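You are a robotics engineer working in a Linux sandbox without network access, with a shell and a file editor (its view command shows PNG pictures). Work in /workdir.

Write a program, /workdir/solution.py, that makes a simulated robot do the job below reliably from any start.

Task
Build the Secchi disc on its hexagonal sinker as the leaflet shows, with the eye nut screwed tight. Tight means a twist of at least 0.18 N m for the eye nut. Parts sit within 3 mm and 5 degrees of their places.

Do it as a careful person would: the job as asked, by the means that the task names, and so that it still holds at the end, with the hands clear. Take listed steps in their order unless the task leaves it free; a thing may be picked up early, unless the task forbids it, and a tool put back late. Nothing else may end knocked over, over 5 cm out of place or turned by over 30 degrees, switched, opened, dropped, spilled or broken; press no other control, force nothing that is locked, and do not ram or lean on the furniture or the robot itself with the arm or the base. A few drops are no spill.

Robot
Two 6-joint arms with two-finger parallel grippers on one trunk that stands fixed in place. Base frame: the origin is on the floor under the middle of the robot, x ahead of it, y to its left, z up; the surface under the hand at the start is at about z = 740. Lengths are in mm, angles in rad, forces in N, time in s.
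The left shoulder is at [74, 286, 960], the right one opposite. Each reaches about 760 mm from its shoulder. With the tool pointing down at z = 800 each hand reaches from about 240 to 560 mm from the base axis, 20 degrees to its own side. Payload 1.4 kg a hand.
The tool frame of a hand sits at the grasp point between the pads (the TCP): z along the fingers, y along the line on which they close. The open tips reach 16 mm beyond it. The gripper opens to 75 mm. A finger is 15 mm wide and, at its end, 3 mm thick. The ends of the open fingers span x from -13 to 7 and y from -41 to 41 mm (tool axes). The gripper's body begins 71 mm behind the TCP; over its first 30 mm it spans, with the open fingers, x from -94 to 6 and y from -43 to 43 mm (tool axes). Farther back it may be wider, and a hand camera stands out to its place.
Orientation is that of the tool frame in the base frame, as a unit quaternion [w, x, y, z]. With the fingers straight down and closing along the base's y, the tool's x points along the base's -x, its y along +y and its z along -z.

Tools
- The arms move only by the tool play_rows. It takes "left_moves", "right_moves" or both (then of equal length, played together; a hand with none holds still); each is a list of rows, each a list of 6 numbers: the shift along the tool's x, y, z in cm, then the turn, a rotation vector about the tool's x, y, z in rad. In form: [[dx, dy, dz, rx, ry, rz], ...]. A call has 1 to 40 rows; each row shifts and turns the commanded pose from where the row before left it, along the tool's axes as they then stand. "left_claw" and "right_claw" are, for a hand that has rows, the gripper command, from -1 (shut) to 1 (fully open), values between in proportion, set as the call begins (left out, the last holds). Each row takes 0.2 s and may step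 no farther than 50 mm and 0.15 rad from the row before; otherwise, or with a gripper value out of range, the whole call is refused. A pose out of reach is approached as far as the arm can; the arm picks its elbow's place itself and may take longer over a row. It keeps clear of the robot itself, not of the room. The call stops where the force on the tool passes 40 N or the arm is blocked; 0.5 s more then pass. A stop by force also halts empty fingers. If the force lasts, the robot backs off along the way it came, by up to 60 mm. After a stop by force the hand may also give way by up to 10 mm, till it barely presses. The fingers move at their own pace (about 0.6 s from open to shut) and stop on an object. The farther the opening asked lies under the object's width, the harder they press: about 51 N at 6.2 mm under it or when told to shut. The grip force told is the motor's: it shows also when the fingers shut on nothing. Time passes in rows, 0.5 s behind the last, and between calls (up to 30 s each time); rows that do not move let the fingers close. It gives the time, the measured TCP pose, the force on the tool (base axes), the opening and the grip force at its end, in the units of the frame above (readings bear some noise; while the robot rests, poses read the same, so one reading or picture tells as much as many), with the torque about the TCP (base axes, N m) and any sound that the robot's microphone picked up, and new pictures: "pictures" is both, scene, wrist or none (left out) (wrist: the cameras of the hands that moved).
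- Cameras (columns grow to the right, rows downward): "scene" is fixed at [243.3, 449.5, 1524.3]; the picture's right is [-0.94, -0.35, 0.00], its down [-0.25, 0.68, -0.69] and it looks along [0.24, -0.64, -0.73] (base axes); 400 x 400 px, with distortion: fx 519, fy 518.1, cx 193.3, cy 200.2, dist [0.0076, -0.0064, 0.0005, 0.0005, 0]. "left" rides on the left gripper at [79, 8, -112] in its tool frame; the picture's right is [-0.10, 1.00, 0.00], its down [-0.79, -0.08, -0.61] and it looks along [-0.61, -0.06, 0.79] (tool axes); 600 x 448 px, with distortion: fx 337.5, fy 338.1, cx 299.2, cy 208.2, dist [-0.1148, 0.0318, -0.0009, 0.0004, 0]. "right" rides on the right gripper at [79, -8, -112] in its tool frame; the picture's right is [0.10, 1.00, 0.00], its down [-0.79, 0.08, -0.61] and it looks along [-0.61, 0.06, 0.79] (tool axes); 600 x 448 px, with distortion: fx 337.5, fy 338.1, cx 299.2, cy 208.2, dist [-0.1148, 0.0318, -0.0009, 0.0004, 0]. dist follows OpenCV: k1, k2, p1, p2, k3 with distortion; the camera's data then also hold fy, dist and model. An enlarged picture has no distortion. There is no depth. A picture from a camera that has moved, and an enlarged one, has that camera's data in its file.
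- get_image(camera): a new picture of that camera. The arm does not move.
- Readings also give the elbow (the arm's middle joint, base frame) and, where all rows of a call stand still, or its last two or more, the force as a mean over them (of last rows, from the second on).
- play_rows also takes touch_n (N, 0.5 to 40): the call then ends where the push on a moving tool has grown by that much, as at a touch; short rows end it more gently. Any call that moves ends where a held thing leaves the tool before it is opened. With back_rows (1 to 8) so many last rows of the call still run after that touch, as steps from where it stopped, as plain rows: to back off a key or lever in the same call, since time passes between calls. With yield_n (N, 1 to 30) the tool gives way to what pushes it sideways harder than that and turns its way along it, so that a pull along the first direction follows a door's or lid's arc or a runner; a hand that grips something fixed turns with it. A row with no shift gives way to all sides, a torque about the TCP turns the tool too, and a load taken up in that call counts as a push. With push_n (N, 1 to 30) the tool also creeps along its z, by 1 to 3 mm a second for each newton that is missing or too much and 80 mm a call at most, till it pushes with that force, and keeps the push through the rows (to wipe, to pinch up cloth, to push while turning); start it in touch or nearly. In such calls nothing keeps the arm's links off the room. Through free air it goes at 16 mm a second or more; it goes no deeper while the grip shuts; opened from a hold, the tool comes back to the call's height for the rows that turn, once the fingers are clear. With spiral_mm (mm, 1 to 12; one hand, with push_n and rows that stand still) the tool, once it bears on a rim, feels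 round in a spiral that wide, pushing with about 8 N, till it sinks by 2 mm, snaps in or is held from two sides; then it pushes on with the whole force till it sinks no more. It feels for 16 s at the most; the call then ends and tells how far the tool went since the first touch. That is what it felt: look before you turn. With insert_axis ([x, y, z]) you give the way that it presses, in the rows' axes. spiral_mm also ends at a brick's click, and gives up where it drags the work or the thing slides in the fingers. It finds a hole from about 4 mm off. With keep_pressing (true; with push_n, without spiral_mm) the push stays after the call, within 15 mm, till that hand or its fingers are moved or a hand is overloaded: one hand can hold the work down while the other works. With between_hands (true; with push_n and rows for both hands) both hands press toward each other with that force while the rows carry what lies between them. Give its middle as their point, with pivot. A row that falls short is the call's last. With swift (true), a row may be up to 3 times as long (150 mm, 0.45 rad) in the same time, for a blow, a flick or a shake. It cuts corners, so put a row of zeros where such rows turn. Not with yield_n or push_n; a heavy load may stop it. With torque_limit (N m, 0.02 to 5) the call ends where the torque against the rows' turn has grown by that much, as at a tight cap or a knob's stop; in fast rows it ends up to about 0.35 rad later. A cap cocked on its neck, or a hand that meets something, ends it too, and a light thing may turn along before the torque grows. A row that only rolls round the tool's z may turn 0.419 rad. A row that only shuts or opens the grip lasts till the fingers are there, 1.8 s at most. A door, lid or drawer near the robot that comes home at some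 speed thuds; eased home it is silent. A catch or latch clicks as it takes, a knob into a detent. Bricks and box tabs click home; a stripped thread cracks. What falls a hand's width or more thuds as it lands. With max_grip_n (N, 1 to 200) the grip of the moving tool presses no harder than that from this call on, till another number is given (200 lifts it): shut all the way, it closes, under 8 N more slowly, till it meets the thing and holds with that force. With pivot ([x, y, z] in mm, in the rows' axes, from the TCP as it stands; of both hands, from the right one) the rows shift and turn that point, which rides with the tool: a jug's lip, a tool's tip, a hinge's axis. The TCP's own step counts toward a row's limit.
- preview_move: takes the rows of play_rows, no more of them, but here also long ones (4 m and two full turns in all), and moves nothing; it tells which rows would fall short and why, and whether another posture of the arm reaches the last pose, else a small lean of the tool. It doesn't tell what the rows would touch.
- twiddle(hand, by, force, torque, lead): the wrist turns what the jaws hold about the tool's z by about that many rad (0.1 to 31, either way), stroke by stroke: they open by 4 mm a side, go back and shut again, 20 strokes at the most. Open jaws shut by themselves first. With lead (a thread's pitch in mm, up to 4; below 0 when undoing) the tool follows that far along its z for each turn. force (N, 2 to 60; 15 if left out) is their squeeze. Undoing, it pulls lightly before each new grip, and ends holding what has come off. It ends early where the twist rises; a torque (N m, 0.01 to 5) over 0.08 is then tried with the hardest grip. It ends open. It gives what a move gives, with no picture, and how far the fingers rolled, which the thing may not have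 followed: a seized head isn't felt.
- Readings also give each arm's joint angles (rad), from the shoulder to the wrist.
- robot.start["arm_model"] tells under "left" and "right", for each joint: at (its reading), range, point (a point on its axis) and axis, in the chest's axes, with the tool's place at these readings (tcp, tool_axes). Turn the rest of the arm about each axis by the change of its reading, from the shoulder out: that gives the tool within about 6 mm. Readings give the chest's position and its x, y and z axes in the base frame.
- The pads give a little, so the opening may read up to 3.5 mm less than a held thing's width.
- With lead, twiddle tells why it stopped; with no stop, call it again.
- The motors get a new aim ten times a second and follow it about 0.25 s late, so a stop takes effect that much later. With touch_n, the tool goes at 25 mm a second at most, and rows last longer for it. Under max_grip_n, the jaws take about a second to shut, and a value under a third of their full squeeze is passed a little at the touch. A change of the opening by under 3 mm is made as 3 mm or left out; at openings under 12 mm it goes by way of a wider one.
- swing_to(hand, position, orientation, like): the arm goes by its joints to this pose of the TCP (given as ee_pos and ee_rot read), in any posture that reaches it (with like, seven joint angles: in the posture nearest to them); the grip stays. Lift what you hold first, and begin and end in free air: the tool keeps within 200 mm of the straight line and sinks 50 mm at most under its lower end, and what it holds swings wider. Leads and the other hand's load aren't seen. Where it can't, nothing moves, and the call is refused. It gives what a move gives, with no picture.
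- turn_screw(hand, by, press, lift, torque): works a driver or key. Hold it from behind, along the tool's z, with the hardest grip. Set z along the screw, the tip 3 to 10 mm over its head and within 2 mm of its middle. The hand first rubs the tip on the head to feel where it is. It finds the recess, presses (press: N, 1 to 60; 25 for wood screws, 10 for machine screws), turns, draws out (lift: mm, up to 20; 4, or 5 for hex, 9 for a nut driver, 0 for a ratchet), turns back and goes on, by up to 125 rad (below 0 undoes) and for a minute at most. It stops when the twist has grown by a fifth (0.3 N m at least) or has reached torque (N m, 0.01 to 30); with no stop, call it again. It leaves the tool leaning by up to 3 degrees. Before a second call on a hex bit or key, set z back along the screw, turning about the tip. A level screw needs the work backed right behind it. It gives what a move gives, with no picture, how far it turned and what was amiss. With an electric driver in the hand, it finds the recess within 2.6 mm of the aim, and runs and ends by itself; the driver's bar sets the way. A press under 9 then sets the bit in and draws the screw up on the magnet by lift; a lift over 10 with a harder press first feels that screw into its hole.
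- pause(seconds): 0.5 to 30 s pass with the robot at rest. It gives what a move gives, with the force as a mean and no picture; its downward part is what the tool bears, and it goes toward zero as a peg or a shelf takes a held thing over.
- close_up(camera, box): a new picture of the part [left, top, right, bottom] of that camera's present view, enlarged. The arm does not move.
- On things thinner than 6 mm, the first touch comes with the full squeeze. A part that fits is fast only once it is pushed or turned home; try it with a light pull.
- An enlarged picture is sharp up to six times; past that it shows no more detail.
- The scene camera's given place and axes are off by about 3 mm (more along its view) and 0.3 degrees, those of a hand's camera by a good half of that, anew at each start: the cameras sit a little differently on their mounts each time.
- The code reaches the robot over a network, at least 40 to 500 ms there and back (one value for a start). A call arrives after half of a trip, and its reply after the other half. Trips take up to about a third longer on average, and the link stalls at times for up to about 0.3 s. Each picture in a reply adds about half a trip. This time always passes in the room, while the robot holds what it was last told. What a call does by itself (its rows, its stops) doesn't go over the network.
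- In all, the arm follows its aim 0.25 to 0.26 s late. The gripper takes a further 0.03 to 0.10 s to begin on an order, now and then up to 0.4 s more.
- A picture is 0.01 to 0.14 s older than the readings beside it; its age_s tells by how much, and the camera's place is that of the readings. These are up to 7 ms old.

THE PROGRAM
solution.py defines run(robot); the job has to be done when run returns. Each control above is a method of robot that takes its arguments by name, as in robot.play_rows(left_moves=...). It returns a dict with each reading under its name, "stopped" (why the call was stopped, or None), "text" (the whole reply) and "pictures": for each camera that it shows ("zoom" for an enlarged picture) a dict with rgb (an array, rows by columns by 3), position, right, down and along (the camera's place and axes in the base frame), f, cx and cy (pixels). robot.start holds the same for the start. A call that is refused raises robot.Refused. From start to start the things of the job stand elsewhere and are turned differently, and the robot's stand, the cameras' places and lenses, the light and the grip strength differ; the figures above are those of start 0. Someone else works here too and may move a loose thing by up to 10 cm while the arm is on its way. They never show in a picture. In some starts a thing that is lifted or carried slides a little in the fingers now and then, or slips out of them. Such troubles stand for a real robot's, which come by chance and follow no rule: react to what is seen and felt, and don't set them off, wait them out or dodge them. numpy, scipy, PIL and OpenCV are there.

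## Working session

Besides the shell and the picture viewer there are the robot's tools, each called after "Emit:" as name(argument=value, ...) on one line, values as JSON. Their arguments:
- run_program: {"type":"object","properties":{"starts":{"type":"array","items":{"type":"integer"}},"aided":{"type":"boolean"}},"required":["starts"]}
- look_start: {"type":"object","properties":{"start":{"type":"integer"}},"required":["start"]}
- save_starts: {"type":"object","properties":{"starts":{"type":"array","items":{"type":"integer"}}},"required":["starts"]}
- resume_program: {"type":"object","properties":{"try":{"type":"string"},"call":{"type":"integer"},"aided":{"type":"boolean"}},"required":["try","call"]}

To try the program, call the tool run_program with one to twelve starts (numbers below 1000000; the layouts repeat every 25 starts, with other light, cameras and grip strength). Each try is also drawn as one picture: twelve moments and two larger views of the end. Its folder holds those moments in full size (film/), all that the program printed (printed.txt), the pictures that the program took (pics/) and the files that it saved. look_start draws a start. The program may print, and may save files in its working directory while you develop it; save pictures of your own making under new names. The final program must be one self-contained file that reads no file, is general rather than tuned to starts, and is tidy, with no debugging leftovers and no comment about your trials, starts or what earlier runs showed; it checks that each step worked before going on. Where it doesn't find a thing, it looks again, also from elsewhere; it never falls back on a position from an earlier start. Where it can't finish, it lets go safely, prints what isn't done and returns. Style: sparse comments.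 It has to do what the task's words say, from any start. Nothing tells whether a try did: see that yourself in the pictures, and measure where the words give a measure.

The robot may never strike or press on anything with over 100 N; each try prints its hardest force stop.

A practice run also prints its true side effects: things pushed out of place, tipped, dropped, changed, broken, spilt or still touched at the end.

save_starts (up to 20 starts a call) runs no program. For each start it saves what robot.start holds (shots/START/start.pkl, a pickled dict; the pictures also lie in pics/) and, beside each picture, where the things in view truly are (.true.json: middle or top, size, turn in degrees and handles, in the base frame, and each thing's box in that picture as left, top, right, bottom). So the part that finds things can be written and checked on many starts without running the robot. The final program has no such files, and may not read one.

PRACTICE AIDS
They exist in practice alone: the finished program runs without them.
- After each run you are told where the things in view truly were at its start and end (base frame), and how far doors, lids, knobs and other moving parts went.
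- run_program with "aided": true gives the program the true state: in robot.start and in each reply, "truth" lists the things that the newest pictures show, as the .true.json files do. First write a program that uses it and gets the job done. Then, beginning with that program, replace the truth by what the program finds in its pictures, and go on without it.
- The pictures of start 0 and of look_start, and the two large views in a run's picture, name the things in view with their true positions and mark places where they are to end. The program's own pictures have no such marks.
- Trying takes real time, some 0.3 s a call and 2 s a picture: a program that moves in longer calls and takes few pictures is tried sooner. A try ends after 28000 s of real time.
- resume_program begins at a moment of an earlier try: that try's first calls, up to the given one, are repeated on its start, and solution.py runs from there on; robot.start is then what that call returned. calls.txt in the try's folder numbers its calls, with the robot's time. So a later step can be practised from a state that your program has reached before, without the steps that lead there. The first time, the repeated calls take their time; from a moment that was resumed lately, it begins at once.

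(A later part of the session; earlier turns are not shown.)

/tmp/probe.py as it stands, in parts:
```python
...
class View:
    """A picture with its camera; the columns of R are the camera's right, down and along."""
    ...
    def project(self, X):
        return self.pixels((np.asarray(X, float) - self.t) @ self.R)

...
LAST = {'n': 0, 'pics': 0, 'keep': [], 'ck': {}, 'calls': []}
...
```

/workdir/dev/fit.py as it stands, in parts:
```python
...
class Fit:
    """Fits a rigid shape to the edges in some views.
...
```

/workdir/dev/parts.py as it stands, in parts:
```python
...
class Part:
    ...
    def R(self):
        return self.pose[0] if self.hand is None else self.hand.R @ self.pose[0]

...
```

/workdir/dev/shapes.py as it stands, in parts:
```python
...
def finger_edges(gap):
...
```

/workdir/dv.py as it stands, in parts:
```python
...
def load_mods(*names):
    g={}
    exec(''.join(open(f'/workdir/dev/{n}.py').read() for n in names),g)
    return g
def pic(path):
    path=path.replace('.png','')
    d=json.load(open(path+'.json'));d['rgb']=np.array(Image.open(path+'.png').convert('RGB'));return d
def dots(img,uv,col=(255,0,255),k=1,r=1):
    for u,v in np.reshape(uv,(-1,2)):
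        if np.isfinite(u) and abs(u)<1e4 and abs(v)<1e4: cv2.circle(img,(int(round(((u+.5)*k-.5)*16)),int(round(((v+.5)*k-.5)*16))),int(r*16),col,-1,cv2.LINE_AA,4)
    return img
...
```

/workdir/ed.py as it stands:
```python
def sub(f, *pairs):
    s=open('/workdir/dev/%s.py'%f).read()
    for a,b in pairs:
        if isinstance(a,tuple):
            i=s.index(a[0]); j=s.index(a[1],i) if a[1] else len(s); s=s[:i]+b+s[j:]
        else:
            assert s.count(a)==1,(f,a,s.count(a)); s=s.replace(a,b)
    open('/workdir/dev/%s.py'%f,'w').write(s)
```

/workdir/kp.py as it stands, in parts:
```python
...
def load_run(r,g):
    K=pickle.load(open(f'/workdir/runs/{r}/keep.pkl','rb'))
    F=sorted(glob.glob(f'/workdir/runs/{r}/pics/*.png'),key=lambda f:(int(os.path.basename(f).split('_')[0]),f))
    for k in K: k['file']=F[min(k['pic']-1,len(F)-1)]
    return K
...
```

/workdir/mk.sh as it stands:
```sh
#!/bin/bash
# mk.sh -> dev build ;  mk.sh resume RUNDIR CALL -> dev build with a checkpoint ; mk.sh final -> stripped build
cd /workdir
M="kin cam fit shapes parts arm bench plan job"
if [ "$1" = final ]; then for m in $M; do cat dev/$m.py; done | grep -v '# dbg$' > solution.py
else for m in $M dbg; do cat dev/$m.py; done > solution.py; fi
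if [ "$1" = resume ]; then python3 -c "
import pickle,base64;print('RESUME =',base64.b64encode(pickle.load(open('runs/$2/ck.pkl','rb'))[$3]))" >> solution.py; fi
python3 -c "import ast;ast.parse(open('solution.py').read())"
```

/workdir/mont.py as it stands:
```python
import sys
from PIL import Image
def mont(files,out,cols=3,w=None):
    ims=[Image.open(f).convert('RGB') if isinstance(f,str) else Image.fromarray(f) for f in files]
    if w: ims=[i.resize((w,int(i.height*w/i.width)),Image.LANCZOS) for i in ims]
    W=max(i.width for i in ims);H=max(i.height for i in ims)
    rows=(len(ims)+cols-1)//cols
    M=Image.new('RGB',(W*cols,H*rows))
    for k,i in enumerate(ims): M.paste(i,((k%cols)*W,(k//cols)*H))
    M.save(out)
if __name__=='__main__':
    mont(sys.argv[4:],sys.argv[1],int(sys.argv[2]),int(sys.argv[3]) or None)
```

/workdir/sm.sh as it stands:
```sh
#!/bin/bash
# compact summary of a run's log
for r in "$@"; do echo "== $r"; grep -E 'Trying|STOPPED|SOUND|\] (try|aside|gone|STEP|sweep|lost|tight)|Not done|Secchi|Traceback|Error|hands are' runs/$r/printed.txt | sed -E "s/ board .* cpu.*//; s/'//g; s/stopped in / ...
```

View /workdir/m.png

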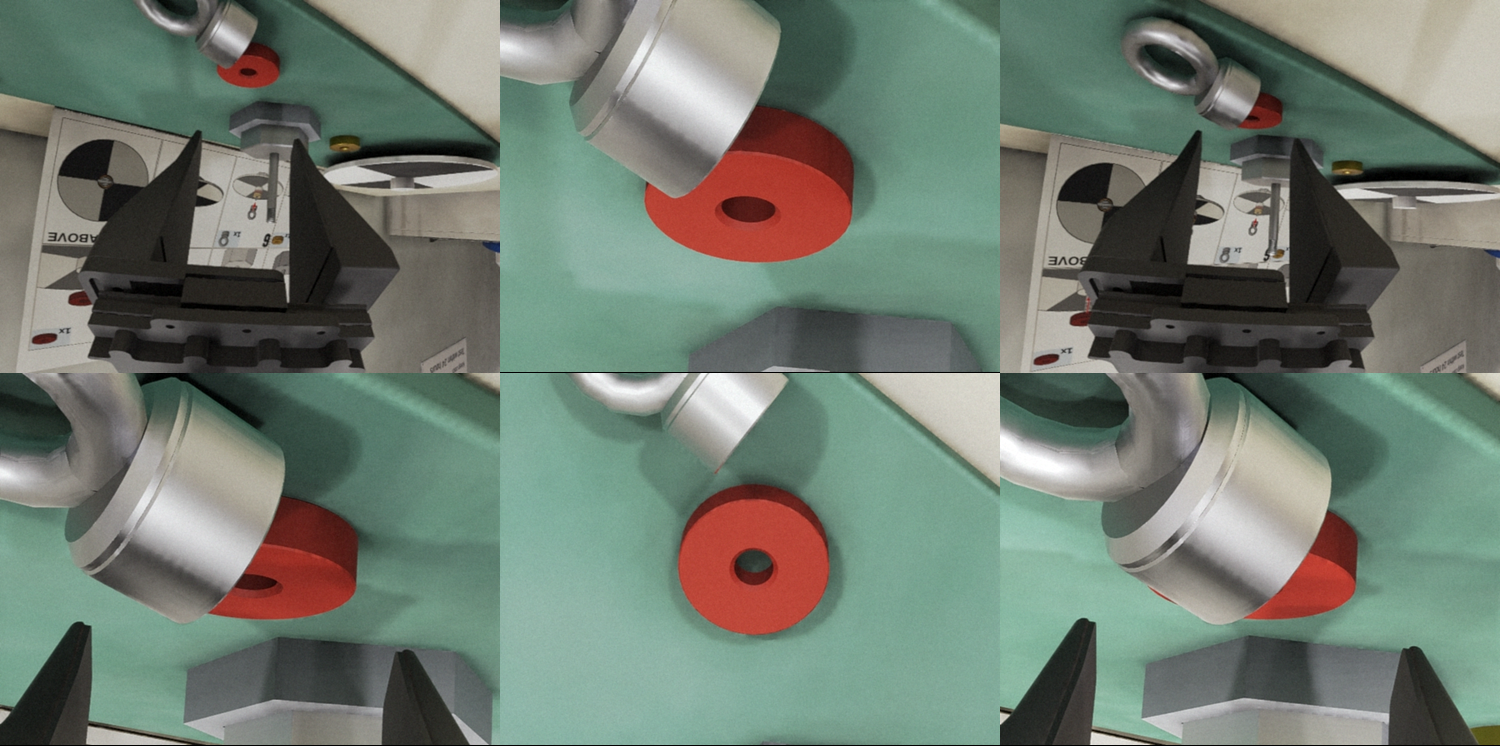

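View /workdir/runs/028_start203/film.png

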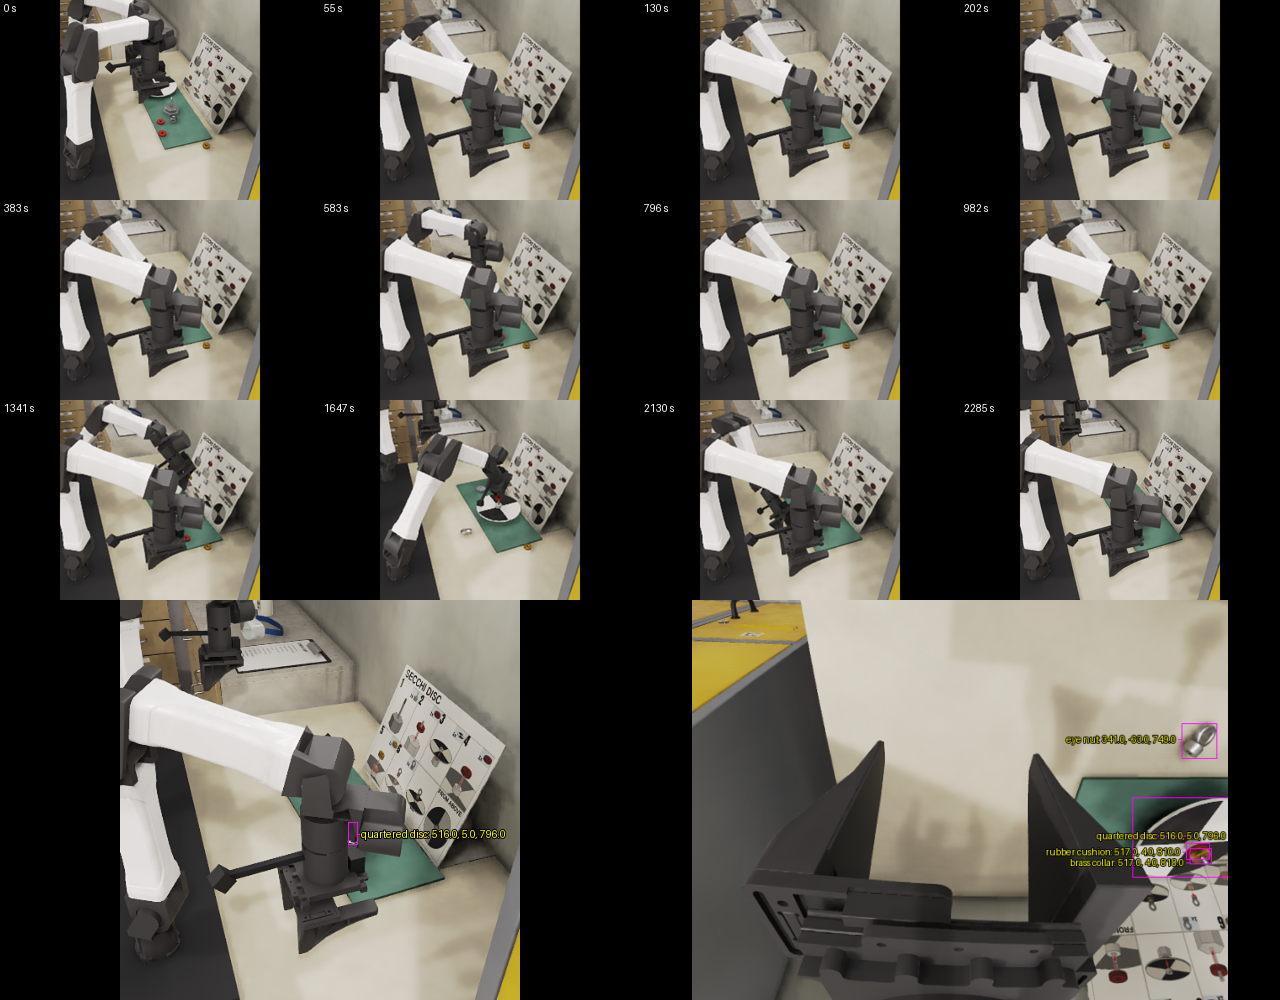

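```bash
cd /workdir && ls runs/028_start203/pics/*.png | xargs -n1 basename | head -130 | sed 's/.png//' | tr '\n' ' '; grep -v -E "^[0-9]+ [0-9.]+ s (play_rows|get_image|close_up)$" runs/028_start203/calls.txt | head; cat runs/028_start203/pics/005_left.json | head -c 600
```

```text
000_left 000_right 000_scene 005_left 006_left 008_zoom 009_zoom 010_zoom 011_zoom 013_left 014_zoom 016_zoom 017_zoom 021_right 022_right 025_right 031_left 032_zoom 034_left 035_zoom 045_zoom 065_zoom 075_zoom 085_zoom 096_left 097_zoom 1009_zoom 101_left 1020_zoom 102_zoom 1033_left 1034_zoom 1037_left 1038_zoom 1053_zoom 105_left 1062_zoom 106_zoom 1081_zoom 1090_zoom 1099_left 1100_zoom 1103_left 1104_zoom 1108_left 1109_zoom 1121_zoom 1134_zoom 1142_zoom 1150_zoom 1158_zoom 1181_left 1182_zoom 1185_left 1186_zoom 1199_zoom 1208_zoom 1216_zoom 1224_zoom 1233_zoom 1242_left 1243_zoom 1246_left 1247_zoom 1251_left 1252_zoom 125_zoom 1263_zoom 1281_zoom 1290_zoom 1299_zoom 1308_zoom 1327_right 1328_zoom 1330_right 1331_zoom 1334_right 1335_zoom 1340_zoom 1343_zoom 1347_right 1348_zoom 134_zoom 1353_right 1354_zoom 1360_zoom 1375_right 1376_zoom 1380_right 1381_zoom 1385_right 1386_zoom 1389_right 1390_zoom 1393_right 1394_zoom 1401_zoom 1405_zoom 1407_right 1419_right 1420_zoom 1424_left 1427_left 1430_left 1431_zoom 1434_left 1435_zoom 143_zoom 1446_zoom 1458_zoom 1468_zoom 1477_zoom 1488_zoom 1492_left 1493_zoom 1502_left 1503_zoom 1513_zoom 1517_left 1518_zoom 1523_left 1524_zoom 1533_zoom 1545_left 1546_zoom 1548_left 1549_zoom 1558_zoom 1564_left 1565_zoom {"position": [263.9, 214.3, 1090.3], "right": [0.2961, 0.9552, 0.0014], "down": [0.7545, -0.2348, 0.6129], "along": [0.5857, -0.1805, -0.7901], "f": 337.5, "cx": 299.2, "cy": 208.2, "fy": 338.1, "dist": [-0.1148, 0.0318, -0.0009,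 0.0004, 0], "model": "radial", "age_s": 0.024}xargs: basename: terminated by signal 13
```

```bash
cd /workdir && P=runs/028_start203/pics; python3 mont.py m.png 4 400 $P/031_left.png $P/034_left.png $P/035_zoom.png $P/045_zoom.png $P/065_zoom.png $P/075_zoom.png $P/085_zoom.png $P/096_left.png $P/097_zoom.png $P/102_zoom.png $P/106_zoom.png $P/125_zoom.png; python3 - <<'EOF'
import json,glob,os
F=sorted(glob.glob('/workdir/runs/028_start203/pics/*.json'),key=lambda f:int(os.path.basename(f).split('_')[0]))
for f in F[16:34]:
    j=json.load(open(f));print(os.path.basename(f),j['position'],j['along'] if 'left' in f else '')
EOF
```

```text
031_left.json [324.8, 50.6, 862.6] [0.6915, -0.6475, -0.3203]
032_zoom.json [324.8, 50.6, 862.6] 
034_left.json [324.8, 47.1, 836.8] [0.6921, -0.6469, -0.3203]
035_zoom.json [324.9, 47.2, 836.9] 
045_zoom.json [325.6, 46.0, 823.3] 
065_zoom.json [325.9, 48.5, 821.6] 
075_zoom.json [324.6, 47.8, 819.6] 
085_zoom.json [322.8, 48.7, 815.0] 
096_left.json [307.7, 75.7, 1027.6] [0.4733, -0.5154, -0.7145]
097_zoom.json [307.9, 75.9, 1027.4] 
101_left.json [322.6, 49.1, 862.1] [0.6918, -0.6438, -0.3272]
102_zoom.json [322.5, 49.1, 862.1] 
105_left.json [324.3, 48.5, 833.7] [0.6931, -0.6426, -0.3266]
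106_zoom.json [324.1, 48.2, 833.9] 
125_zoom.json [326.1, 46.7, 824.0] 
134_zoom.json [325.7, 46.4, 823.6] 
143_zoom.json [325.6, 46.7, 821.5] 
163_zoom.json [323.1, 47.8, 821.0] 
```

View /workdir/m.png

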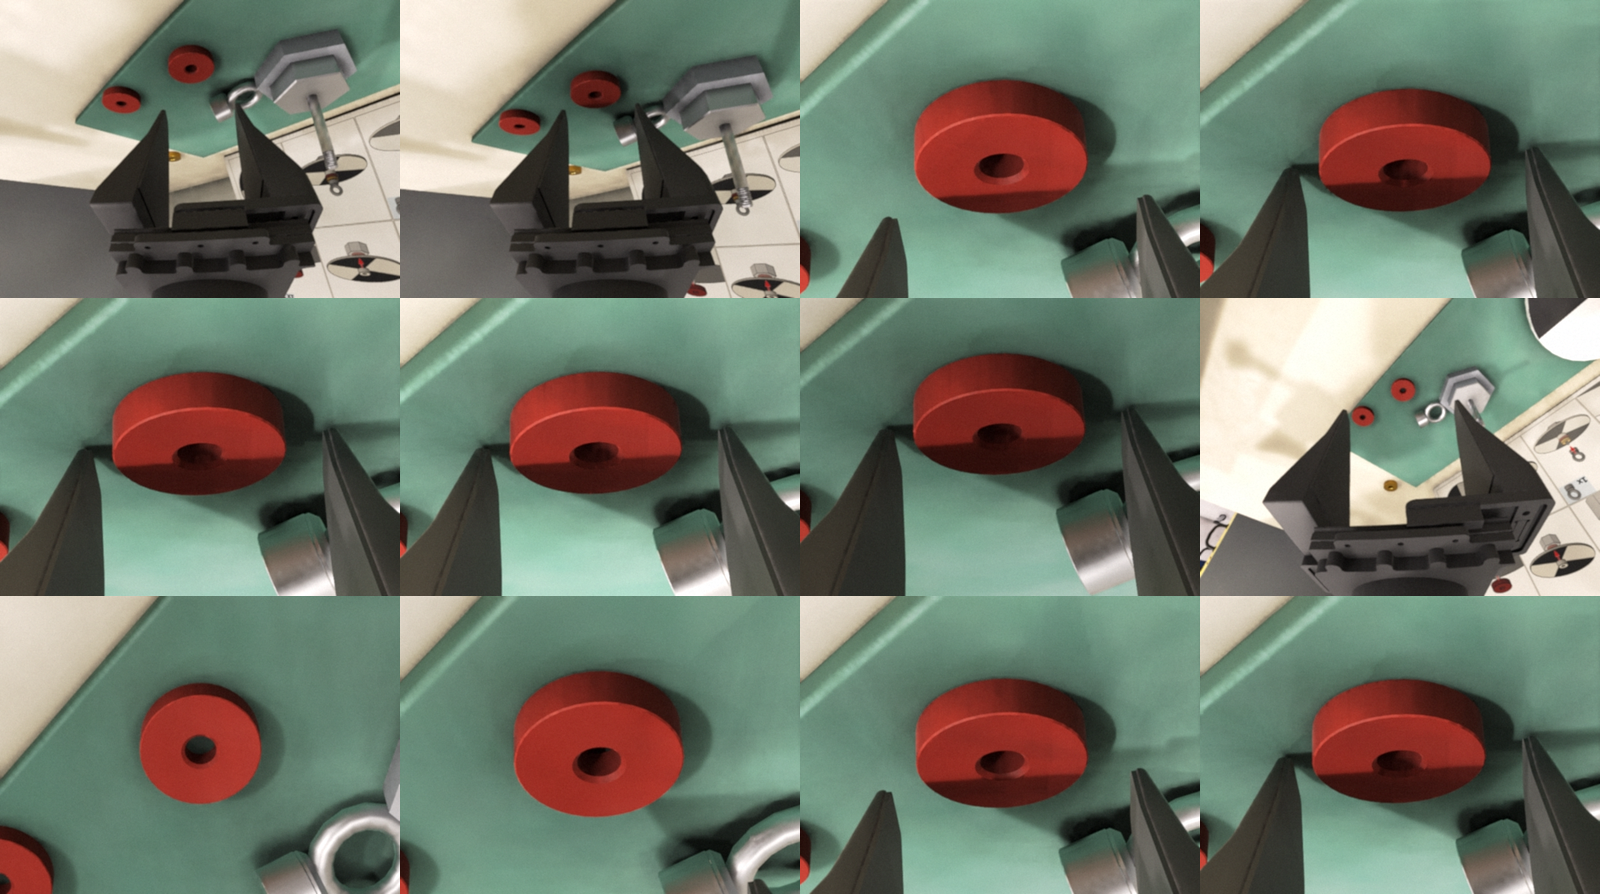

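```bash
cd /workdir && python3 - <<'EOF'
from ed import sub
sub('dbg', ("    print('[%d]' % LAST['n'], *a, flush=True)\n", "    print('[%d]' % LAST['n'], *a, flush=True, file=LOG)\n"),
("RESUME = None\n", """RESUME = None
LIMIT = 100000
import io, builtins
LOG = io.StringIO()
def print(*a, **k):
    if 'file' not in k: builtins.print(*a, file=LOG)
    builtins.print(*a, **k)
"""),
("            r = f(**kw); LAST['n'] += 1;", "            if LAST['n'] > LIMIT: raise SystemExit\n            r = f(**kw); LAST['n'] += 1;"),
("        pickle.dump(LAST['keep']", "        open('log.txt', 'w').write(LOG.getvalue())\n        pickle.dump(LAST['keep']"))
EOF
sed -i 's#runs/$r/printed.txt#$(ls runs/$r/log.txt runs/$r/printed.txt 2>/dev/null | head -1)#' sm.sh; ./mk.sh; echo "LIMIT = 85" >> solution.py
```

```text
(no output)
```

Emit:
run_program(starts=[203], aided=true)

```text
start 203: the program ran to its end; ended at 106 s after 86 calls; force stops 0; side effects: sd cushion0 is still touched; picture: runs/029_start203/film.png
truly, at the start (base frame, mm): rubber cushion middle [421.0, -27.0, 752.0], turned 103.0 degrees; rubber cushion middle [404.0, -102.0, 752.0], turned 47.0 degrees; quartered disc middle [492.0, 240.0, 774.0], turned -90.0 degrees; brass collar middle [554.0, -217.0, 744.0], turned -93.0 degrees; eye nut middle [481.0, -28.0, 757.0], turned 155.0 degrees; hexagonal sinker middle [492.0, 30.0, 791.0], turned -90.0 degrees; green work board middle [492.0, 80.0, 757.0], turned -90.0 degrees; secchi disc leaflet middle [703.0, 41.0, 883.0], turned -90.0 degrees
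truly, at the end (base frame, mm): rubber cushion middle [491.0, 30.0, 845.0], turned 109.0 degrees; rubber cushion middle [404.0, -103.0, 752.0], turned 47.0 degrees; quartered disc middle [492.0, 239.0, 774.0], turned -90.0 degrees; brass collar middle [554.0, -217.0, 744.0], turned -93.0 degrees; eye nut middle [481.0, -28.0, 757.0], turned 156.0 degrees; hexagonal sinker middle [492.0, 29.0, 791.0], turned -90.0 degrees; green work board middle [492.0, 79.0, 757.0], turned -90.0 degrees; secchi disc leaflet middle [703.0, 41.0, 883.0], turned -90.0 degrees
```

```bash
cd /workdir && cut -c1-170 runs/029_start203/log.txt | head -75
```

```text
[0] mount right [ 3.2  -0.28 -1.46] 0.91
[0] mount left [0. 0. 0.] 0.32
[4] cal left 1 0.0 [-1.35 -2.93  1.28] [-4.03  9.56  3.73] [39.08 36.75 23.98] 0.82 337.9201546454672
[5] cal left 0 0.0 [-0.04 -0.06 -0.02] [-0.06  0.15  0.78] [1.8  1.68 1.15] 0.81 337.9569758121436
[6] spot cushion (0.99, 82, array([ -88.44, -132.01,    4.51]), array([-0.01,  0.  ,  1.  ]), 'ERR [-0.4 -0.   0.5] yaw 47.0 tilt 0')
[7] spot cushion (1.0, 84, array([-71.43, -56.9 ,   4.49]), array([-0.02,  0.  ,  1.  ]), 'ERR [-0.4  0.1  0.5] yaw 103.0 tilt 0')
[8] spot eye nut (0.2, 89, array([93.25, -8.25,  6.43]), array([ 0.44,  0.88, -0.16]), 'ERR [101.4  44.   -1.6] yaw 155.0 tilt 104')
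[9] spot eye nut (0.28, 54, array([-49.9 ,  21.22,  13.64]), array([-0.4 , -0.9 ,  0.18]), 'ERR [-36.3  85.1   3.5] yaw 155.0 tilt 104')
[9] travel left [-41.56 104.14 130.75] 75.4 1
[11] cal left 1 0.0 [-0.32 -0.56 -0.07] [-0.12 -3.12  1.68] [3.02 3.69 4.47] 0.88 336.5241352198986
[12] spot collar (1.0, 50, array([  60.02, -242.82,    0.1 ]), array([0.03, 0.01, 1.  ]), 'ERR [-2.   4.2  4.1] yaw -93.0 tilt 0')
[13] spot eye nut (0.7, 105, array([ -8.02, -52.91,   6.66]), array([ 0.39,  0.9 , -0.22]), 'ERR [ 0.5 -0.7 -0.9] yaw 155.0 tilt 104')
[14] spot eye nut (0.76, 33, array([ 74.21, -17.29,  12.29]), array([-0.33, -0.93,  0.15]), 'ERR [87.4 46.8  2.3] yaw 155.0 tilt 104')
[14] travel left [-244.19  394.6   241.48] 80.3 1
[17] cal right 1 0.0 [-1.81  0.2   1.04] [ 3.02  3.69 -8.5 ] [39.25 36.71 23.74] 0.95 293.87526676434015
[18] cal right 0 0.0 [-0.01 -0.01  0.01] [-0.01  0.13  0.31] [1.8  1.68 1.16] 0.95 293.88335699104186
[18] travel right [-57.25 -20.58 123.04] 63.6 1
[20] cal right 1 0.0 [ 0.39 -0.62 -0.32] [1.43 2.95 5.25] [6.51 4.18 6.8 ] 0.84 358.69562098169945
[20] STEP [] board [492.0, 80.0, 757.0] -90.0 cpu 10
[20] grasp cushion left 39.8 [-75.19 -53.9   18.53] 0.06 0.52 48.0
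[20] travel right [-242.7  -458.09  234.4 ] 58.7 1
[22] travel left [-75.19 -53.9   63.53] 24.4 1
[24] cal left 0 0.0 [-0.16 -0.2   0.13] [-0.87 -3.07  3.33] [3.21 2.75 2.75] 0.85 232.39735763203885
[25] measure cushion 1.0 79 [-71.21 -56.86   4.4 ] [-0.01  0.    1.  ] 0.0 ERR [-0.2  0.1  0.4] yaw 103.0 tilt 0
[25] grasp cushion left 41.9 [-74.8  -53.86  18.49] 0.07 0.51 48.0
[28] cal left 0 0.0 [ 0.09 -0.02 -0.15] [-0.34 -0.47 -0.37] [0.67 0.74 0.54] 0.7 202.1714971273788
[29] measure cushion 0.98 76 [-71.1  -57.16   4.25] [-0.01 -0.01  1.  ] 0.0 ERR [-0.1 -0.2  0.3] yaw 103.0 tilt 0
[29] miss [  3.25  -0.14 -14.39] [-4.7  6.5  2.4]
[31] down [-70.93 -57.48   6.54] [-0.35  0.76 -4.47] [-0.1 -0.2  1.7] 2.7 47.9
[32] down [-70.75 -57.57   6.31] [-1.63  1.74 -7.43] [ 4.2 -2.6  3.7] 5.4 47.9
[33] down [-70.65 -57.65   5.61] [-2.04  3.72 -9.92] [ 1.7 -0.2  6.9] 7.7 47.9
[34] down [-71.27 -57.96   5.5 ] [ -3.16   4.51 -12.88] [-0.4 -0.5  6.8] 10.5 47.9
[35] down [-71.38 -57.74   5.21] [ -2.36   5.01 -15.65] [-2.   2.7  8.3] 13.1 47.9
[37] measure cushion 0.98 75 [-71.44 -57.68   4.1 ] [-0.01  0.    1.  ] 0.0 ERR [-0.4 -0.7  0.1] yaw 103.0 tilt 0
[37] miss [-1.7   0.42 -4.8 ] [-3.1  2.8  1.6]
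[44] down [-72.42 -56.67   5.94] [ -7.03   5.97 -11.21] [0.6 0.  3.4] 2.8 47.9
[45] down [-72.5  -56.67   5.14] [ -6.61   6.94 -13.48] [-0.1  1.4  5.7] 5.0 47.9
[46] down [-72.82 -57.04   5.62] [ -6.73   7.41 -16.64] [-2.1  2.3  4.8] 8.1 47.9
[47] down [-72.71 -57.05   5.33] [ -7.23   7.01 -19.35] [-0.1  0.9  7.1] 10.7 47.9
[48] down [-72.81 -56.95   4.83] [ -7.13   6.91 -21.84] [-2.3  2.1  8.5] 13.1 47.9
[50] measure cushion 0.98 75 [-71.67 -57.43   4.11] [-0.01 -0.01  1.  ] 0.0 ERR [-0.7 -0.4  0.1] yaw 103.0 tilt 0
[50] miss [-0.23  0.29 -4.99] [ 1.6 -0.3  3.3]
[51] down [-72.89 -56.78   5.46] [ -6.95   5.87 -13.77] [-1.8  1.6  4.5] 2.0 47.9
[52] down [-72.78 -56.85   5.46] [ -7.08   6.64 -16.64] [-1.5  2.6  6.3] 4.8 47.9
[53] down [-72.31 -56.53   4.96] [ -8.14   6.5  -19.02] [-3.5  3.3  7.9] 7.1 47.9
[54] down [-72.31 -56.45   4.87] [ -8.33   7.15 -21.44] [-2.8  2.2  8.4] 9.5 47.9
[55] down [-72.4  -56.54   4.57] [ -8.23   7.25 -23.92] [-2.6  2.6  9.3] 12.0 47.9
[56] down [-72.41 -56.56   4.37] [ -8.33   7.15 -26.78] [-1.9  2.4 12.3] 14.8 47.9
[58] measure cushion 0.97 75 [-71.44 -57.44   3.6 ] [-0.01 -0.    1.  ] 0.0 ERR [-0.4 -0.4 -0.4] yaw 103.0 tilt 0
[58] miss [-0.29  0.25 -4.53] [-0.8  2.6  3.9]
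[59] down [-72.66 -57.02   5.16] [ -6.73   6.84 -16.52] [-1.9  2.9  5.2] 2.4 47.9
[60] down [-72.34 -56.61   4.76] [ -7.12   7.17 -18.96] [-2.   2.3  8.6] 4.8 47.9
[61] down [-72.68 -57.03   4.67] [ -7.6    7.56 -21.43] [-0.8  2.2  8.8] 7.2 47.9
[62] down [-72.52 -56.92   4.55] [ -7.97   8.01 -23.83] [-0.5  1.3 10.4] 9.6 47.9
[63] down [-72.53 -56.93   4.25] [ -8.07   7.91 -26.34] [-1.9  1.2 11.8] 12.0 47.9
[64] down [-72.63 -56.83   4.15] [0. 0. 0.] [-1.3  2.2 12.9] 14.9 47.9
[66] measure cushion 0.98 75 [-72.63 -56.77   1.38] [-0.   -0.01  1.  ] 0.0 ERR [-1.6  0.2 -2.6] yaw 103.0 tilt 0
[66] miss [-0.66  0.28 -3.15] [-2.6  4.1 17.9]
[67] down [-73.   -56.68   2.87] [ -6.41   7.32 -16.31] [-5.1  6.  17.2] 1.8 47.9
[68] down [-73.08 -56.86   2.83] [ -7.27   8.11 -18.27] [-3.4  4.  19.3] 3.8 47.9
[69] down [-72.91 -56.68   2.59] [ -8.07   8.86 -20.04] [-3.4  3.9 20. ] 5.4 47.9
[70] down [-73.05 -56.82   2.35] [ -8.82   9.61 -22.04] [-5.2  6.5 22.4] 7.3 47.9
[71] down [-72.99 -56.77   2.21] [ -9.5   10.36 -24.47] [-3.1  5.  22.1] 9.6 47.9
[72] down [-72.84 -56.69   1.89] [0. 0. 0.] [-6.1  6.4 24.1] 12.0 47.9
[73] down [-73.03 -56.68   1.39] [ 0.2  0.  -2.7] [-5.4  6.5 23.9] 14.5 47.9
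[75] measure cushion 0.9 74 [-73.65 -56.77  -0.76] [ 0.01 -0.02  1.  ] 0.0 ERR [-2.6  0.2 -4.8] yaw 103.0 tilt 0
[75] miss [-1.18  0.3  -1.64] [-6.7  7.9 28.2]
[76] gap 30.9 16.2 [ 2.21 -5.28  1.5 ] [-4.3  6.8 28. ]
[80] held cushion 0.91 71 [ 8.61  1.58 17.32] [-0.44 -0.   -0.9 ] 30.6 [-73.66 -55.74  43.15] ERR [-0.7 -0.7  1.1] yaw 102.0 tilt 5
[80] travel left [ -0.75  -1.39 128.34] 14.6 2
[83] cal left 0 0.0 [-0.07  0.11 -0.14] [ 0.48 -1.23  0.12] [1.21 1.43 0.89] 0.89 145.61456230367045
[84] held cushion 0.87 72 [ 8.12  1.49 18.22] [-0.43  0.01 -0.9 ] 30.6 [  2.11  -0.88 115.81] ERR [ 0.1  0.1 -0.2] yaw 109.0 tilt 3
```

Emit:
save_starts(starts=[200,201,202,203,204,205,206,207,208,209,210,211])

```text
shots/200: start.pkl, pics/000_scene.true.json, pics/000_right.true.json, pics/000_left.true.json
shots/201: start.pkl, pics/000_scene.true.json, pics/000_right.true.json, pics/000_left.true.json
shots/202: start.pkl, pics/000_scene.true.json, pics/000_right.true.json, pics/000_left.true.json
shots/203: start.pkl, pics/000_scene.true.json, pics/000_right.true.json, pics/000_left.true.json
shots/204: start.pkl, pics/000_scene.true.json, pics/000_right.true.json, pics/000_left.true.json
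shots/205: start.pkl, pics/000_scene.true.json, pics/000_right.true.json, pics/000_left.true.json
shots/206: start.pkl, pics/000_scene.true.json, pics/000_right.true.json, pics/000_left.true.json
shots/207: start.pkl, pics/000_scene.true.json, pics/000_right.true.json, pics/000_left.true.json
shots/208: start.pkl, pics/000_scene.true.json, pics/000_right.true.json, pics/000_left.true.json
shots/209: start.pkl, pics/000_scene.true.json, pics/000_right.true.json, pics/000_left.true.json
shots/210: start.pkl, pics/000_scene.true.json, pics/000_right.true.json, pics/000_left.true.json
shots/211: start.pkl, pics/000_scene.true.json, pics/000_right.true.json, pics/000_left.true.json
```

```bash
cd /workdir && cat dv.py; ls shots | tr '\n' ' '; grep -h STOPPED runs/0{19,20,24}*/printed.txt | sed -E 's/^\[[0-9]+\] //' | cut -c1-330 | sort | uniq -c | sort -rn | head -8; grep -h "mount" runs/0{19,20,24}*/printed.txt | cut -c5- | tr '\n' ';' | sed 's/mount //g; s/  */ /g'
```

```text
import json,pickle,glob,os,sys,numpy as np,cv2
from PIL import Image
np.set_printoptions(precision=2,suppress=True,linewidth=170)
def load_mods(*names):
    g={}
    exec(''.join(open(f'/workdir/dev/{n}.py').read() for n in names),g)
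    return g
def pic(path):
    path=path.replace('.png','')
    d=json.load(open(path+'.json'));d['rgb']=np.array(Image.open(path+'.png').convert('RGB'));return d
def dots(img,uv,col=(255,0,255),k=1,r=1):
    for u,v in np.reshape(uv,(-1,2)):
        if np.isfinite(u) and abs(u)<1e4 and abs(v)<1e4: cv2.circle(img,(int(round(((u+.5)*k-.5)*16)),int(round(((v+.5)*k-.5)*16))),int(r*16),col,-1,cv2.LINE_AA,4)
    return img
def big(img,k): return cv2.resize(img,None,fx=k,fy=k,interpolation=cv2.INTER_CUBIC)
def grid(img,k=2,step=50):
    I=big(img,k)
    for x in range(0,img.shape[1],step):
        cv2.line(I,(x*k,0),(x*k,8),(255,255,0));cv2.putText(I,str(x),(x*k+2,18),0,.4,(255,255,0))
    for y in range(0,img.shape[0],step):
        cv2.line(I,(0,y*k),(8,y*k),(255,255,0));cv2.putText(I,str(y),(10,y*k+4),0,.4,(255,255,0))
    return I
from mont import mont
0 1 10 11 12 13 14 15 16 17 18 19 2 20 200 201 202 203 204 205 206 207 208 209 21 210 211 22 23 24 3 4 5 6 7 8 9      13 STOPPED stopped in row 1 (right hand): the held thing left the tool; the commanded pose is now the measured one
      2 STOPPED stopped in row 6 (left hand): the held thing left the tool; the commanded pose is now the measured one
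      2 STOPPED stopped in row 2 (left hand): the held thing left the tool; the commanded pose is now the measured one
      1 STOPPED stopped in row 9 (right hand): the held thing left the tool; the commanded pose is now the measured one
      1 STOPPED stopped in row 8 (right hand): the held thing left the tool; the commanded pose is now the measured one
      1 STOPPED stopped in row 5 (right hand): the held thing left the tool; the commanded pose is now the measured one
      1 STOPPED stopped in row 3 (left hand): the arm was blocked (hand on something outside); the commanded pose is now the measured one
      1 STOPPED stopped in row 1 (left hand): the held thing left the tool; the commanded pose is now the measured one
right [-0.37 2.22 0.49] 0.94;left [ 3.83 -1.82 -2.97] 0.86;left [-0.63 -1.65 -1.43] 0.92;right [-1.69 0.71 -0.32] 0.71;left [-0.24 0.18 -1.83] 0.93;right [-1.08 0.81 1.92] 0.83;right [ 0.37 -1.52 -0.58] 0.93;left [ 1.29 -1.13 0.6 ] 0.87;right [-1.01 0.29 0.69] 0.93;left [-4.14 -0.53 -0.27] 0.71;left [-1.46 -2.76 2.58] 0.87;right [ 1.05 0.44 -0.67] 0.85;right [-1.29 0.16 1.2 ] 0.84;left [-0.97 1.02 -0.53] 0.79;right [ 0.79 -0.55 2.5 ] 0.82;left [ 0.61 0.46 -1.71] 0.88;right [ 0.66 -1.61 0.7 ] 0.76;left [ 0.31 1.33 -0.88] 0.82;right [-3.07 -0.73 2.77] 0.88;left [ 1.87 -1.8 -2.06] 0.89;right [-1.32 1.11 0.5 ] 0.76;left [-2.04 1.12 3. ] 0.87;right [ 0.58 -0.59 0.19] 0.91;left [-1.69 -1. 0.3 ] 0.81;right [1.07 1.14 0.72] 0.9;left [ 1.33 2.03 -0.19] 0.92;right [-0.34 1.81 0.05] 0.91;left [-1.79 0.55 1.12] 0.7;right [-1.93 -0.09 2.99] 0.9;left [ 1.12 1.21 -2.72] 0.84;right [ 1.85 -0.55 0.15] 0.88;left [-1.42 0.15 -0.35] 0.87;right [-0.58 -0.78 1.86] 0.77;left [ 0.04 1.83 -0.29] 0.78;right [-0.36 -1.16 1.86] 0.87;left [-1.8 0.27 0.8 ] 0.7;right [-0.85 0.25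 0.38] 0.89;left [ 2.75 -0.27 -2.4 ] 0.87;right [-0.51 -0.34 1.72] 0.85;left [-0.83 2.19 0.79] 0.86;
```

```bash
cd /workdir && cat > mt2.py <<'EOF'
from dv import *
from scipy.spatial.transform import Rotation as Rot
g=load_mods('kin','cam','fit','shapes');globals().update(g)
def tool_views(s,name,n=4):
    S=pickle.load(open(f'shots/{s}/start.pkl','rb'))
    w,x,y,z=S[name+'_ee_rot'];R=Rot.from_quat([x,y,z,w]).as_matrix();p=np.array(S[name+'_ee_pos'])
    v0=View(S['pictures'][name]);LR,Lt=R.T@v0.R,(v0.t-p)@R
    F=sorted(glob.glob(f'runs/028_start{s}/pics/*_{name}.png'),key=lambda f:int(os.path.basename(f).split('_')[0]))[:n]
    out=[]
    for f in F:
        v=View(pic(f));v.R,v.t=LR,Lt;out.append(v)
    return out,S[name+'_finger_gap']
if __name__=='__main__':
    ims=[]
    for s in range(200,212):
        for name in ('right','left'):
            V,gap=tool_views(s,name);sh=lambda eye:finger_edges(gap)
            a=[Fit([v],sh,np.eye(3),np.zeros(3),[1e-5]*3+[1.5]*3,(4,3,2,1,1)) for v in V]
            b=Fit(V,sh,np.eye(3),np.zeros(3),[1e-5]*3+[2.5]*3,(6,4,3,2,1,1))
            print(s,name[0],' '.join('%s %.2f'%(np.round(-f.t,1),f.support) for f in a[:3]),'| ALL',np.round(-b.t,1),'%.2f'%b.support)
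            if a[0].support<.7:
                I=V[0].rgb.copy();dots(I,V[0].project(sh(0)[:,:3]+a[0].t),(255,0,255));dots(I,V[0].project(sh(0)[:,:3]+b.t),(0,255,255));ims.append(I)
    if ims: mont(ims[:3],'m.png',3)
EOF
OMP_NUM_THREADS=1 python3 mt2.py | sed 's/  */ /g'
```

```text
200 r [ 0.9 0.3 -1. ] 0.92 [ 1. 0.4 -1.1] 0.82 [ 1. 0.4 -1.1] 0.83 | ALL [ 1. 0.4 -1.2] 0.86
200 l [-1.9 0.2 1. ] 0.88 [-1.9 0.2 1.1] 0.93 [-1.9 0.2 1.1] 0.93 | ALL [-1.9 0.2 1.1] 0.92
201 r [-0.1 1.6 1. ] 0.91 [-0.1 1.6 1.1] 0.91 [-0.1 1.6 1.1] 0.91 | ALL [-0.2 1.6 1.2] 0.90
201 l [-0.6 0.1 -0.7] 0.90 [-0.6 0.1 -0.6] 0.83 [-0.6 0.1 -0.7] 0.82 | ALL [-0.5 0.1 -0.8] 0.87
202 r [-0.1 -2. -2. ] 0.92 [-0. -2. -2.2] 0.84 [-0. -2. -2.2] 0.84 | ALL [ 0. -2. -2.3] 0.87
202 l [-4.3 -1.3 -0.4] 0.77 [-4.4 -1.4 0. ] 0.92 [-4.4 -1.4 -0. ] 0.93 | ALL [-4.4 -1.4 0.1] 0.90
203 r [ 3.2 -0.3 -1.5] 0.91 [ 3.2 -0.3 -1.5] 0.93 [ 3.2 -0.3 -1.5] 0.93 | ALL [ 3.3 -0.3 -1.7] 0.90
203 l [ 1.1 -1.4 -1.2] 0.32 [ 2.9 -1.3 -6. ] 0.62 [ 3. -1.3 -6.3] 0.71 | ALL [ 3.7 -1.2 -8.3] 0.79
204 r [-3.4 1. 2.8] 0.87 [-3.3 0.9 2.7] 0.86 [-3.3 0.9 2.8] 0.85 | ALL [-3.5 1. 3.3] 0.89
204 l [ 1.9 -0.2 -2.3] 0.82 [ 1.8 -0.3 -2.1] 0.83 [ 1.8 -0.2 -2.1] 0.82 | ALL [ 2. -0.2 -2.6] 0.82
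205 r [-0.8 1.8 1.6] 0.78 [-0.7 1.7 1.5] 0.90 [-0.7 1.7 1.6] 0.91 | ALL [-0.8 1.8 1.8] 0.86
205 l [-0.9 -0.8 -1.4] 0.93 [-1. -0.8 -1.3] 0.86 [-1. -0.8 -1.3] 0.84 | ALL [-0.9 -0.8 -1.5] 0.89
206 r [-3. 0.9 1. ] 0.86 [-3. 0.9 1. ] 0.86 [-3. 0.9 1. ] 0.86 | ALL [-3. 0.9 1.1] 0.87
206 l [-1. 1.6 2.1] 0.86 [-1. 1.7 2.1] 0.79 [-1. 1.7 2.1] 0.80 | ALL [-1.1 1.7 2.4] 0.85
207 r [1. 0. 0.5] 0.88 [1. 0.1 0.7] 0.89 [1. 0.1 0.7] 0.89 | ALL [1. 0.1 0.6] 0.85
207 l [ 4.8 1.1 -1.7] 0.74 [ 4.8 1.1 -1.8] 0.82 [ 4.8 1.1 -1.8] 0.82 | ALL [ 5.1 1.2 -2.3] 0.80
208 r [-1.2 -0.4 1.4] 0.89 [-1.2 -0.4 1.3] 0.78 [-1.2 -0.4 1.3] 0.77 | ALL [-1.3 -0.4 1.6] 0.82
208 l [0.9 0.9 0.5] 0.87 [1. 0.9 0.3] 0.86 [1. 0.9 0.3] 0.86 | ALL [1. 0.9 0.3] 0.87
209 r [-1.2 1.8 1.2] 0.87 [-1.2 1.7 1.2] 0.88 [-1.2 1.7 1.2] 0.88 | ALL [-1.3 1.8 1.4] 0.89
209 l [-0.2 0.5 0.3] 0.88 [-0.2 0.5 0.4] 0.93 [-0.2 0.5 0.4] 0.93 | ALL [-0.2 0.5 0.4] 0.91
210 r [ 1. 0.8 -1.8] 0.90 [ 1. 0.8 -1.9] 0.84 [ 1. 0.8 -1.9] 0.86 | ALL [ 1.1 0.8 -2. ] 0.88
210 l [-0.3 -0.6 1.9] 0.86 [-0.3 -0.6 1.8] 0.92 [-0.3 -0.6 1.8] 0.92 | ALL [-0.3 -0.6 2. ] 0.90
211 r [-3.3 0.9 0.7] 0.92 [-3.3 0.9 0.6] 0.90 [-3.3 0.9 0.5] 0.88 | ALL [-3.3 0.9 0.8] 0.89
211 l [-0.7 -0.1 1.2] 0.76 [-0.7 -0.2 1.6] 0.84 [-0.7 -0.2 1.5] 0.84 | ALL [-0.8 -0.2 1.7] 0.84
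```

View /workdir/m.png

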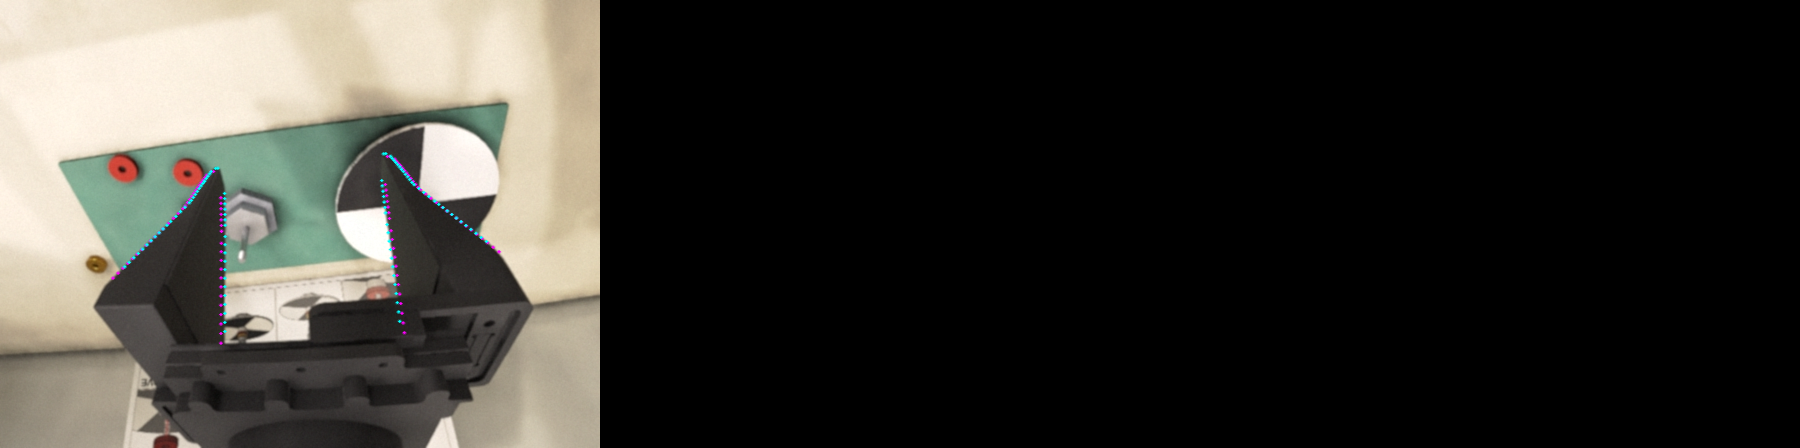

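```bash
cd /workdir && cat > sheet.py <<'EOF'
# sheet.py RUN first last [width cols]
from dv import *
r,a,b=sys.argv[1],int(sys.argv[2]),int(sys.argv[3]);w=int(sys.argv[4]) if len(sys.argv)>4 else 200;c=int(sys.argv[5]) if len(sys.argv)>5 else 9
F=sorted(glob.glob(f'runs/{r}/pics/*.png'),key=lambda f:int(os.path.basename(f).split('_')[0]))
F=[f for f in F if a<=int(os.path.basename(f).split('_')[0])<=b and 'scene' not in f]
h=w*448//600;S=np.zeros((-(-len(F)//c)*h,c*w,3),np.uint8)
for i,f in enumerate(F):
    I=cv2.resize(np.array(Image.open(f).convert('RGB')),(w,h),interpolation=cv2.INTER_AREA)[::-1,::-1].copy()
    cv2.putText(I,os.path.basename(f)[:-4].replace('_zoom','').replace('_right','r').replace('_left','l'),(3,14),0,.5,(255,0,255),2);S[i//c*h:i//c*h+h,i%c*w:i%c*w+w]=I
Image.fromarray(S).save('m.png');print(len(F))
EOF
python3 sheet.py 028_start200 290 480
```

```text
50
```

View /workdir/m.png

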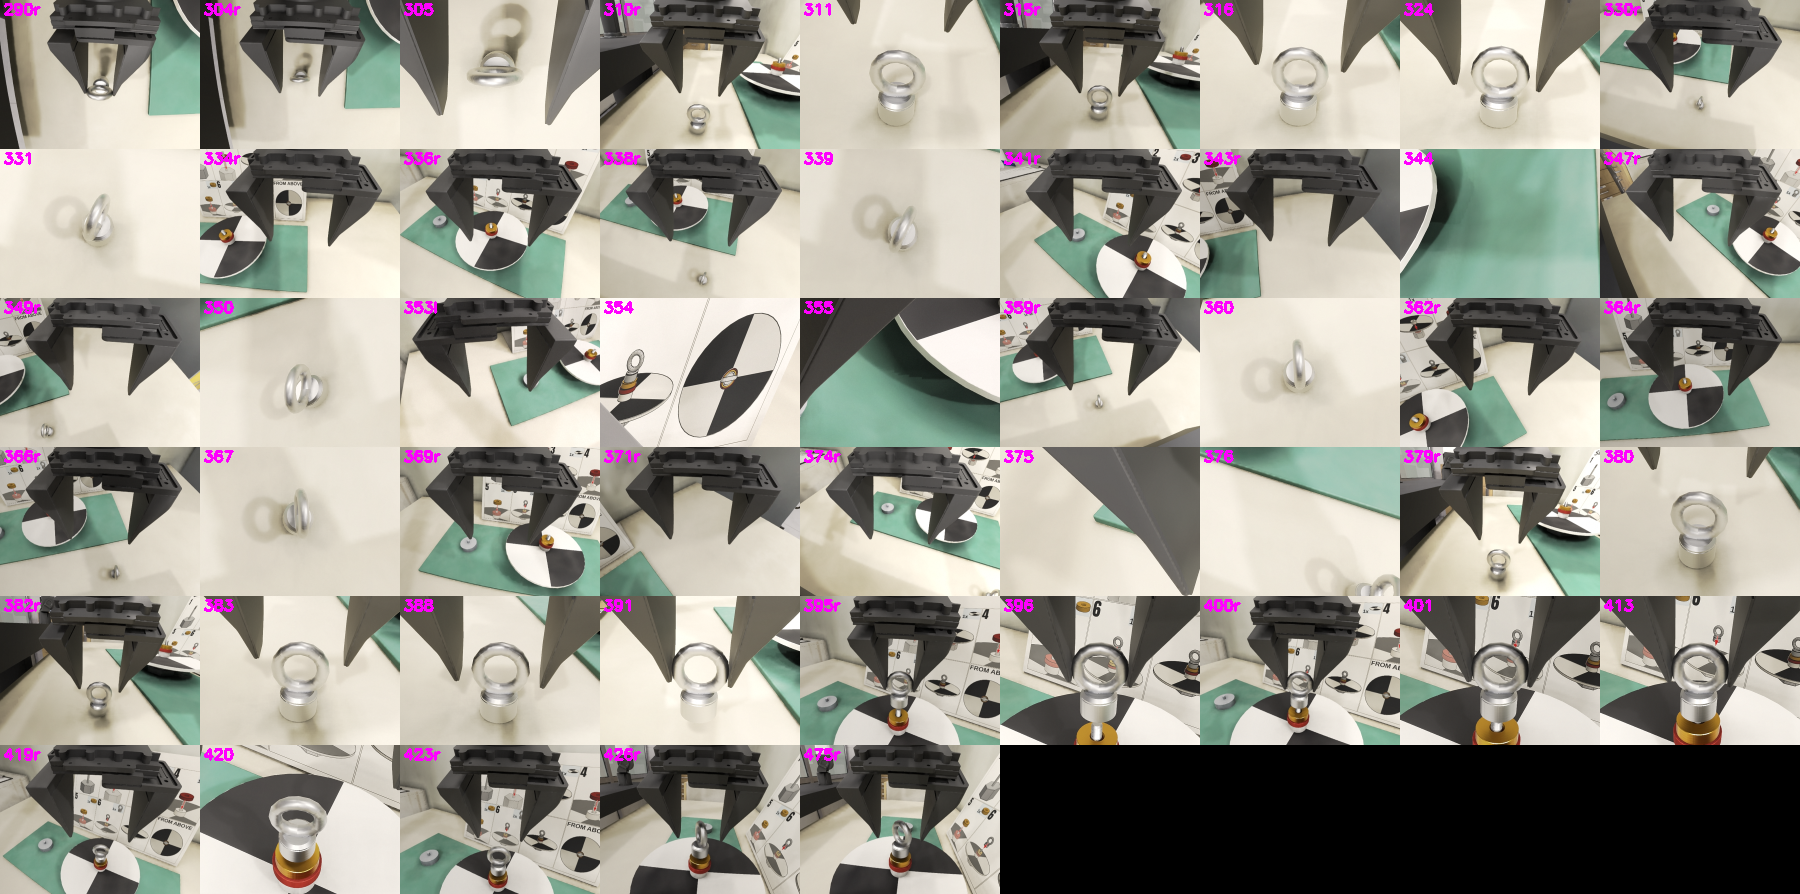

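```bash
cd /workdir && python3 sheet.py 028_start201 330 900 180 10
```

```text
70
```

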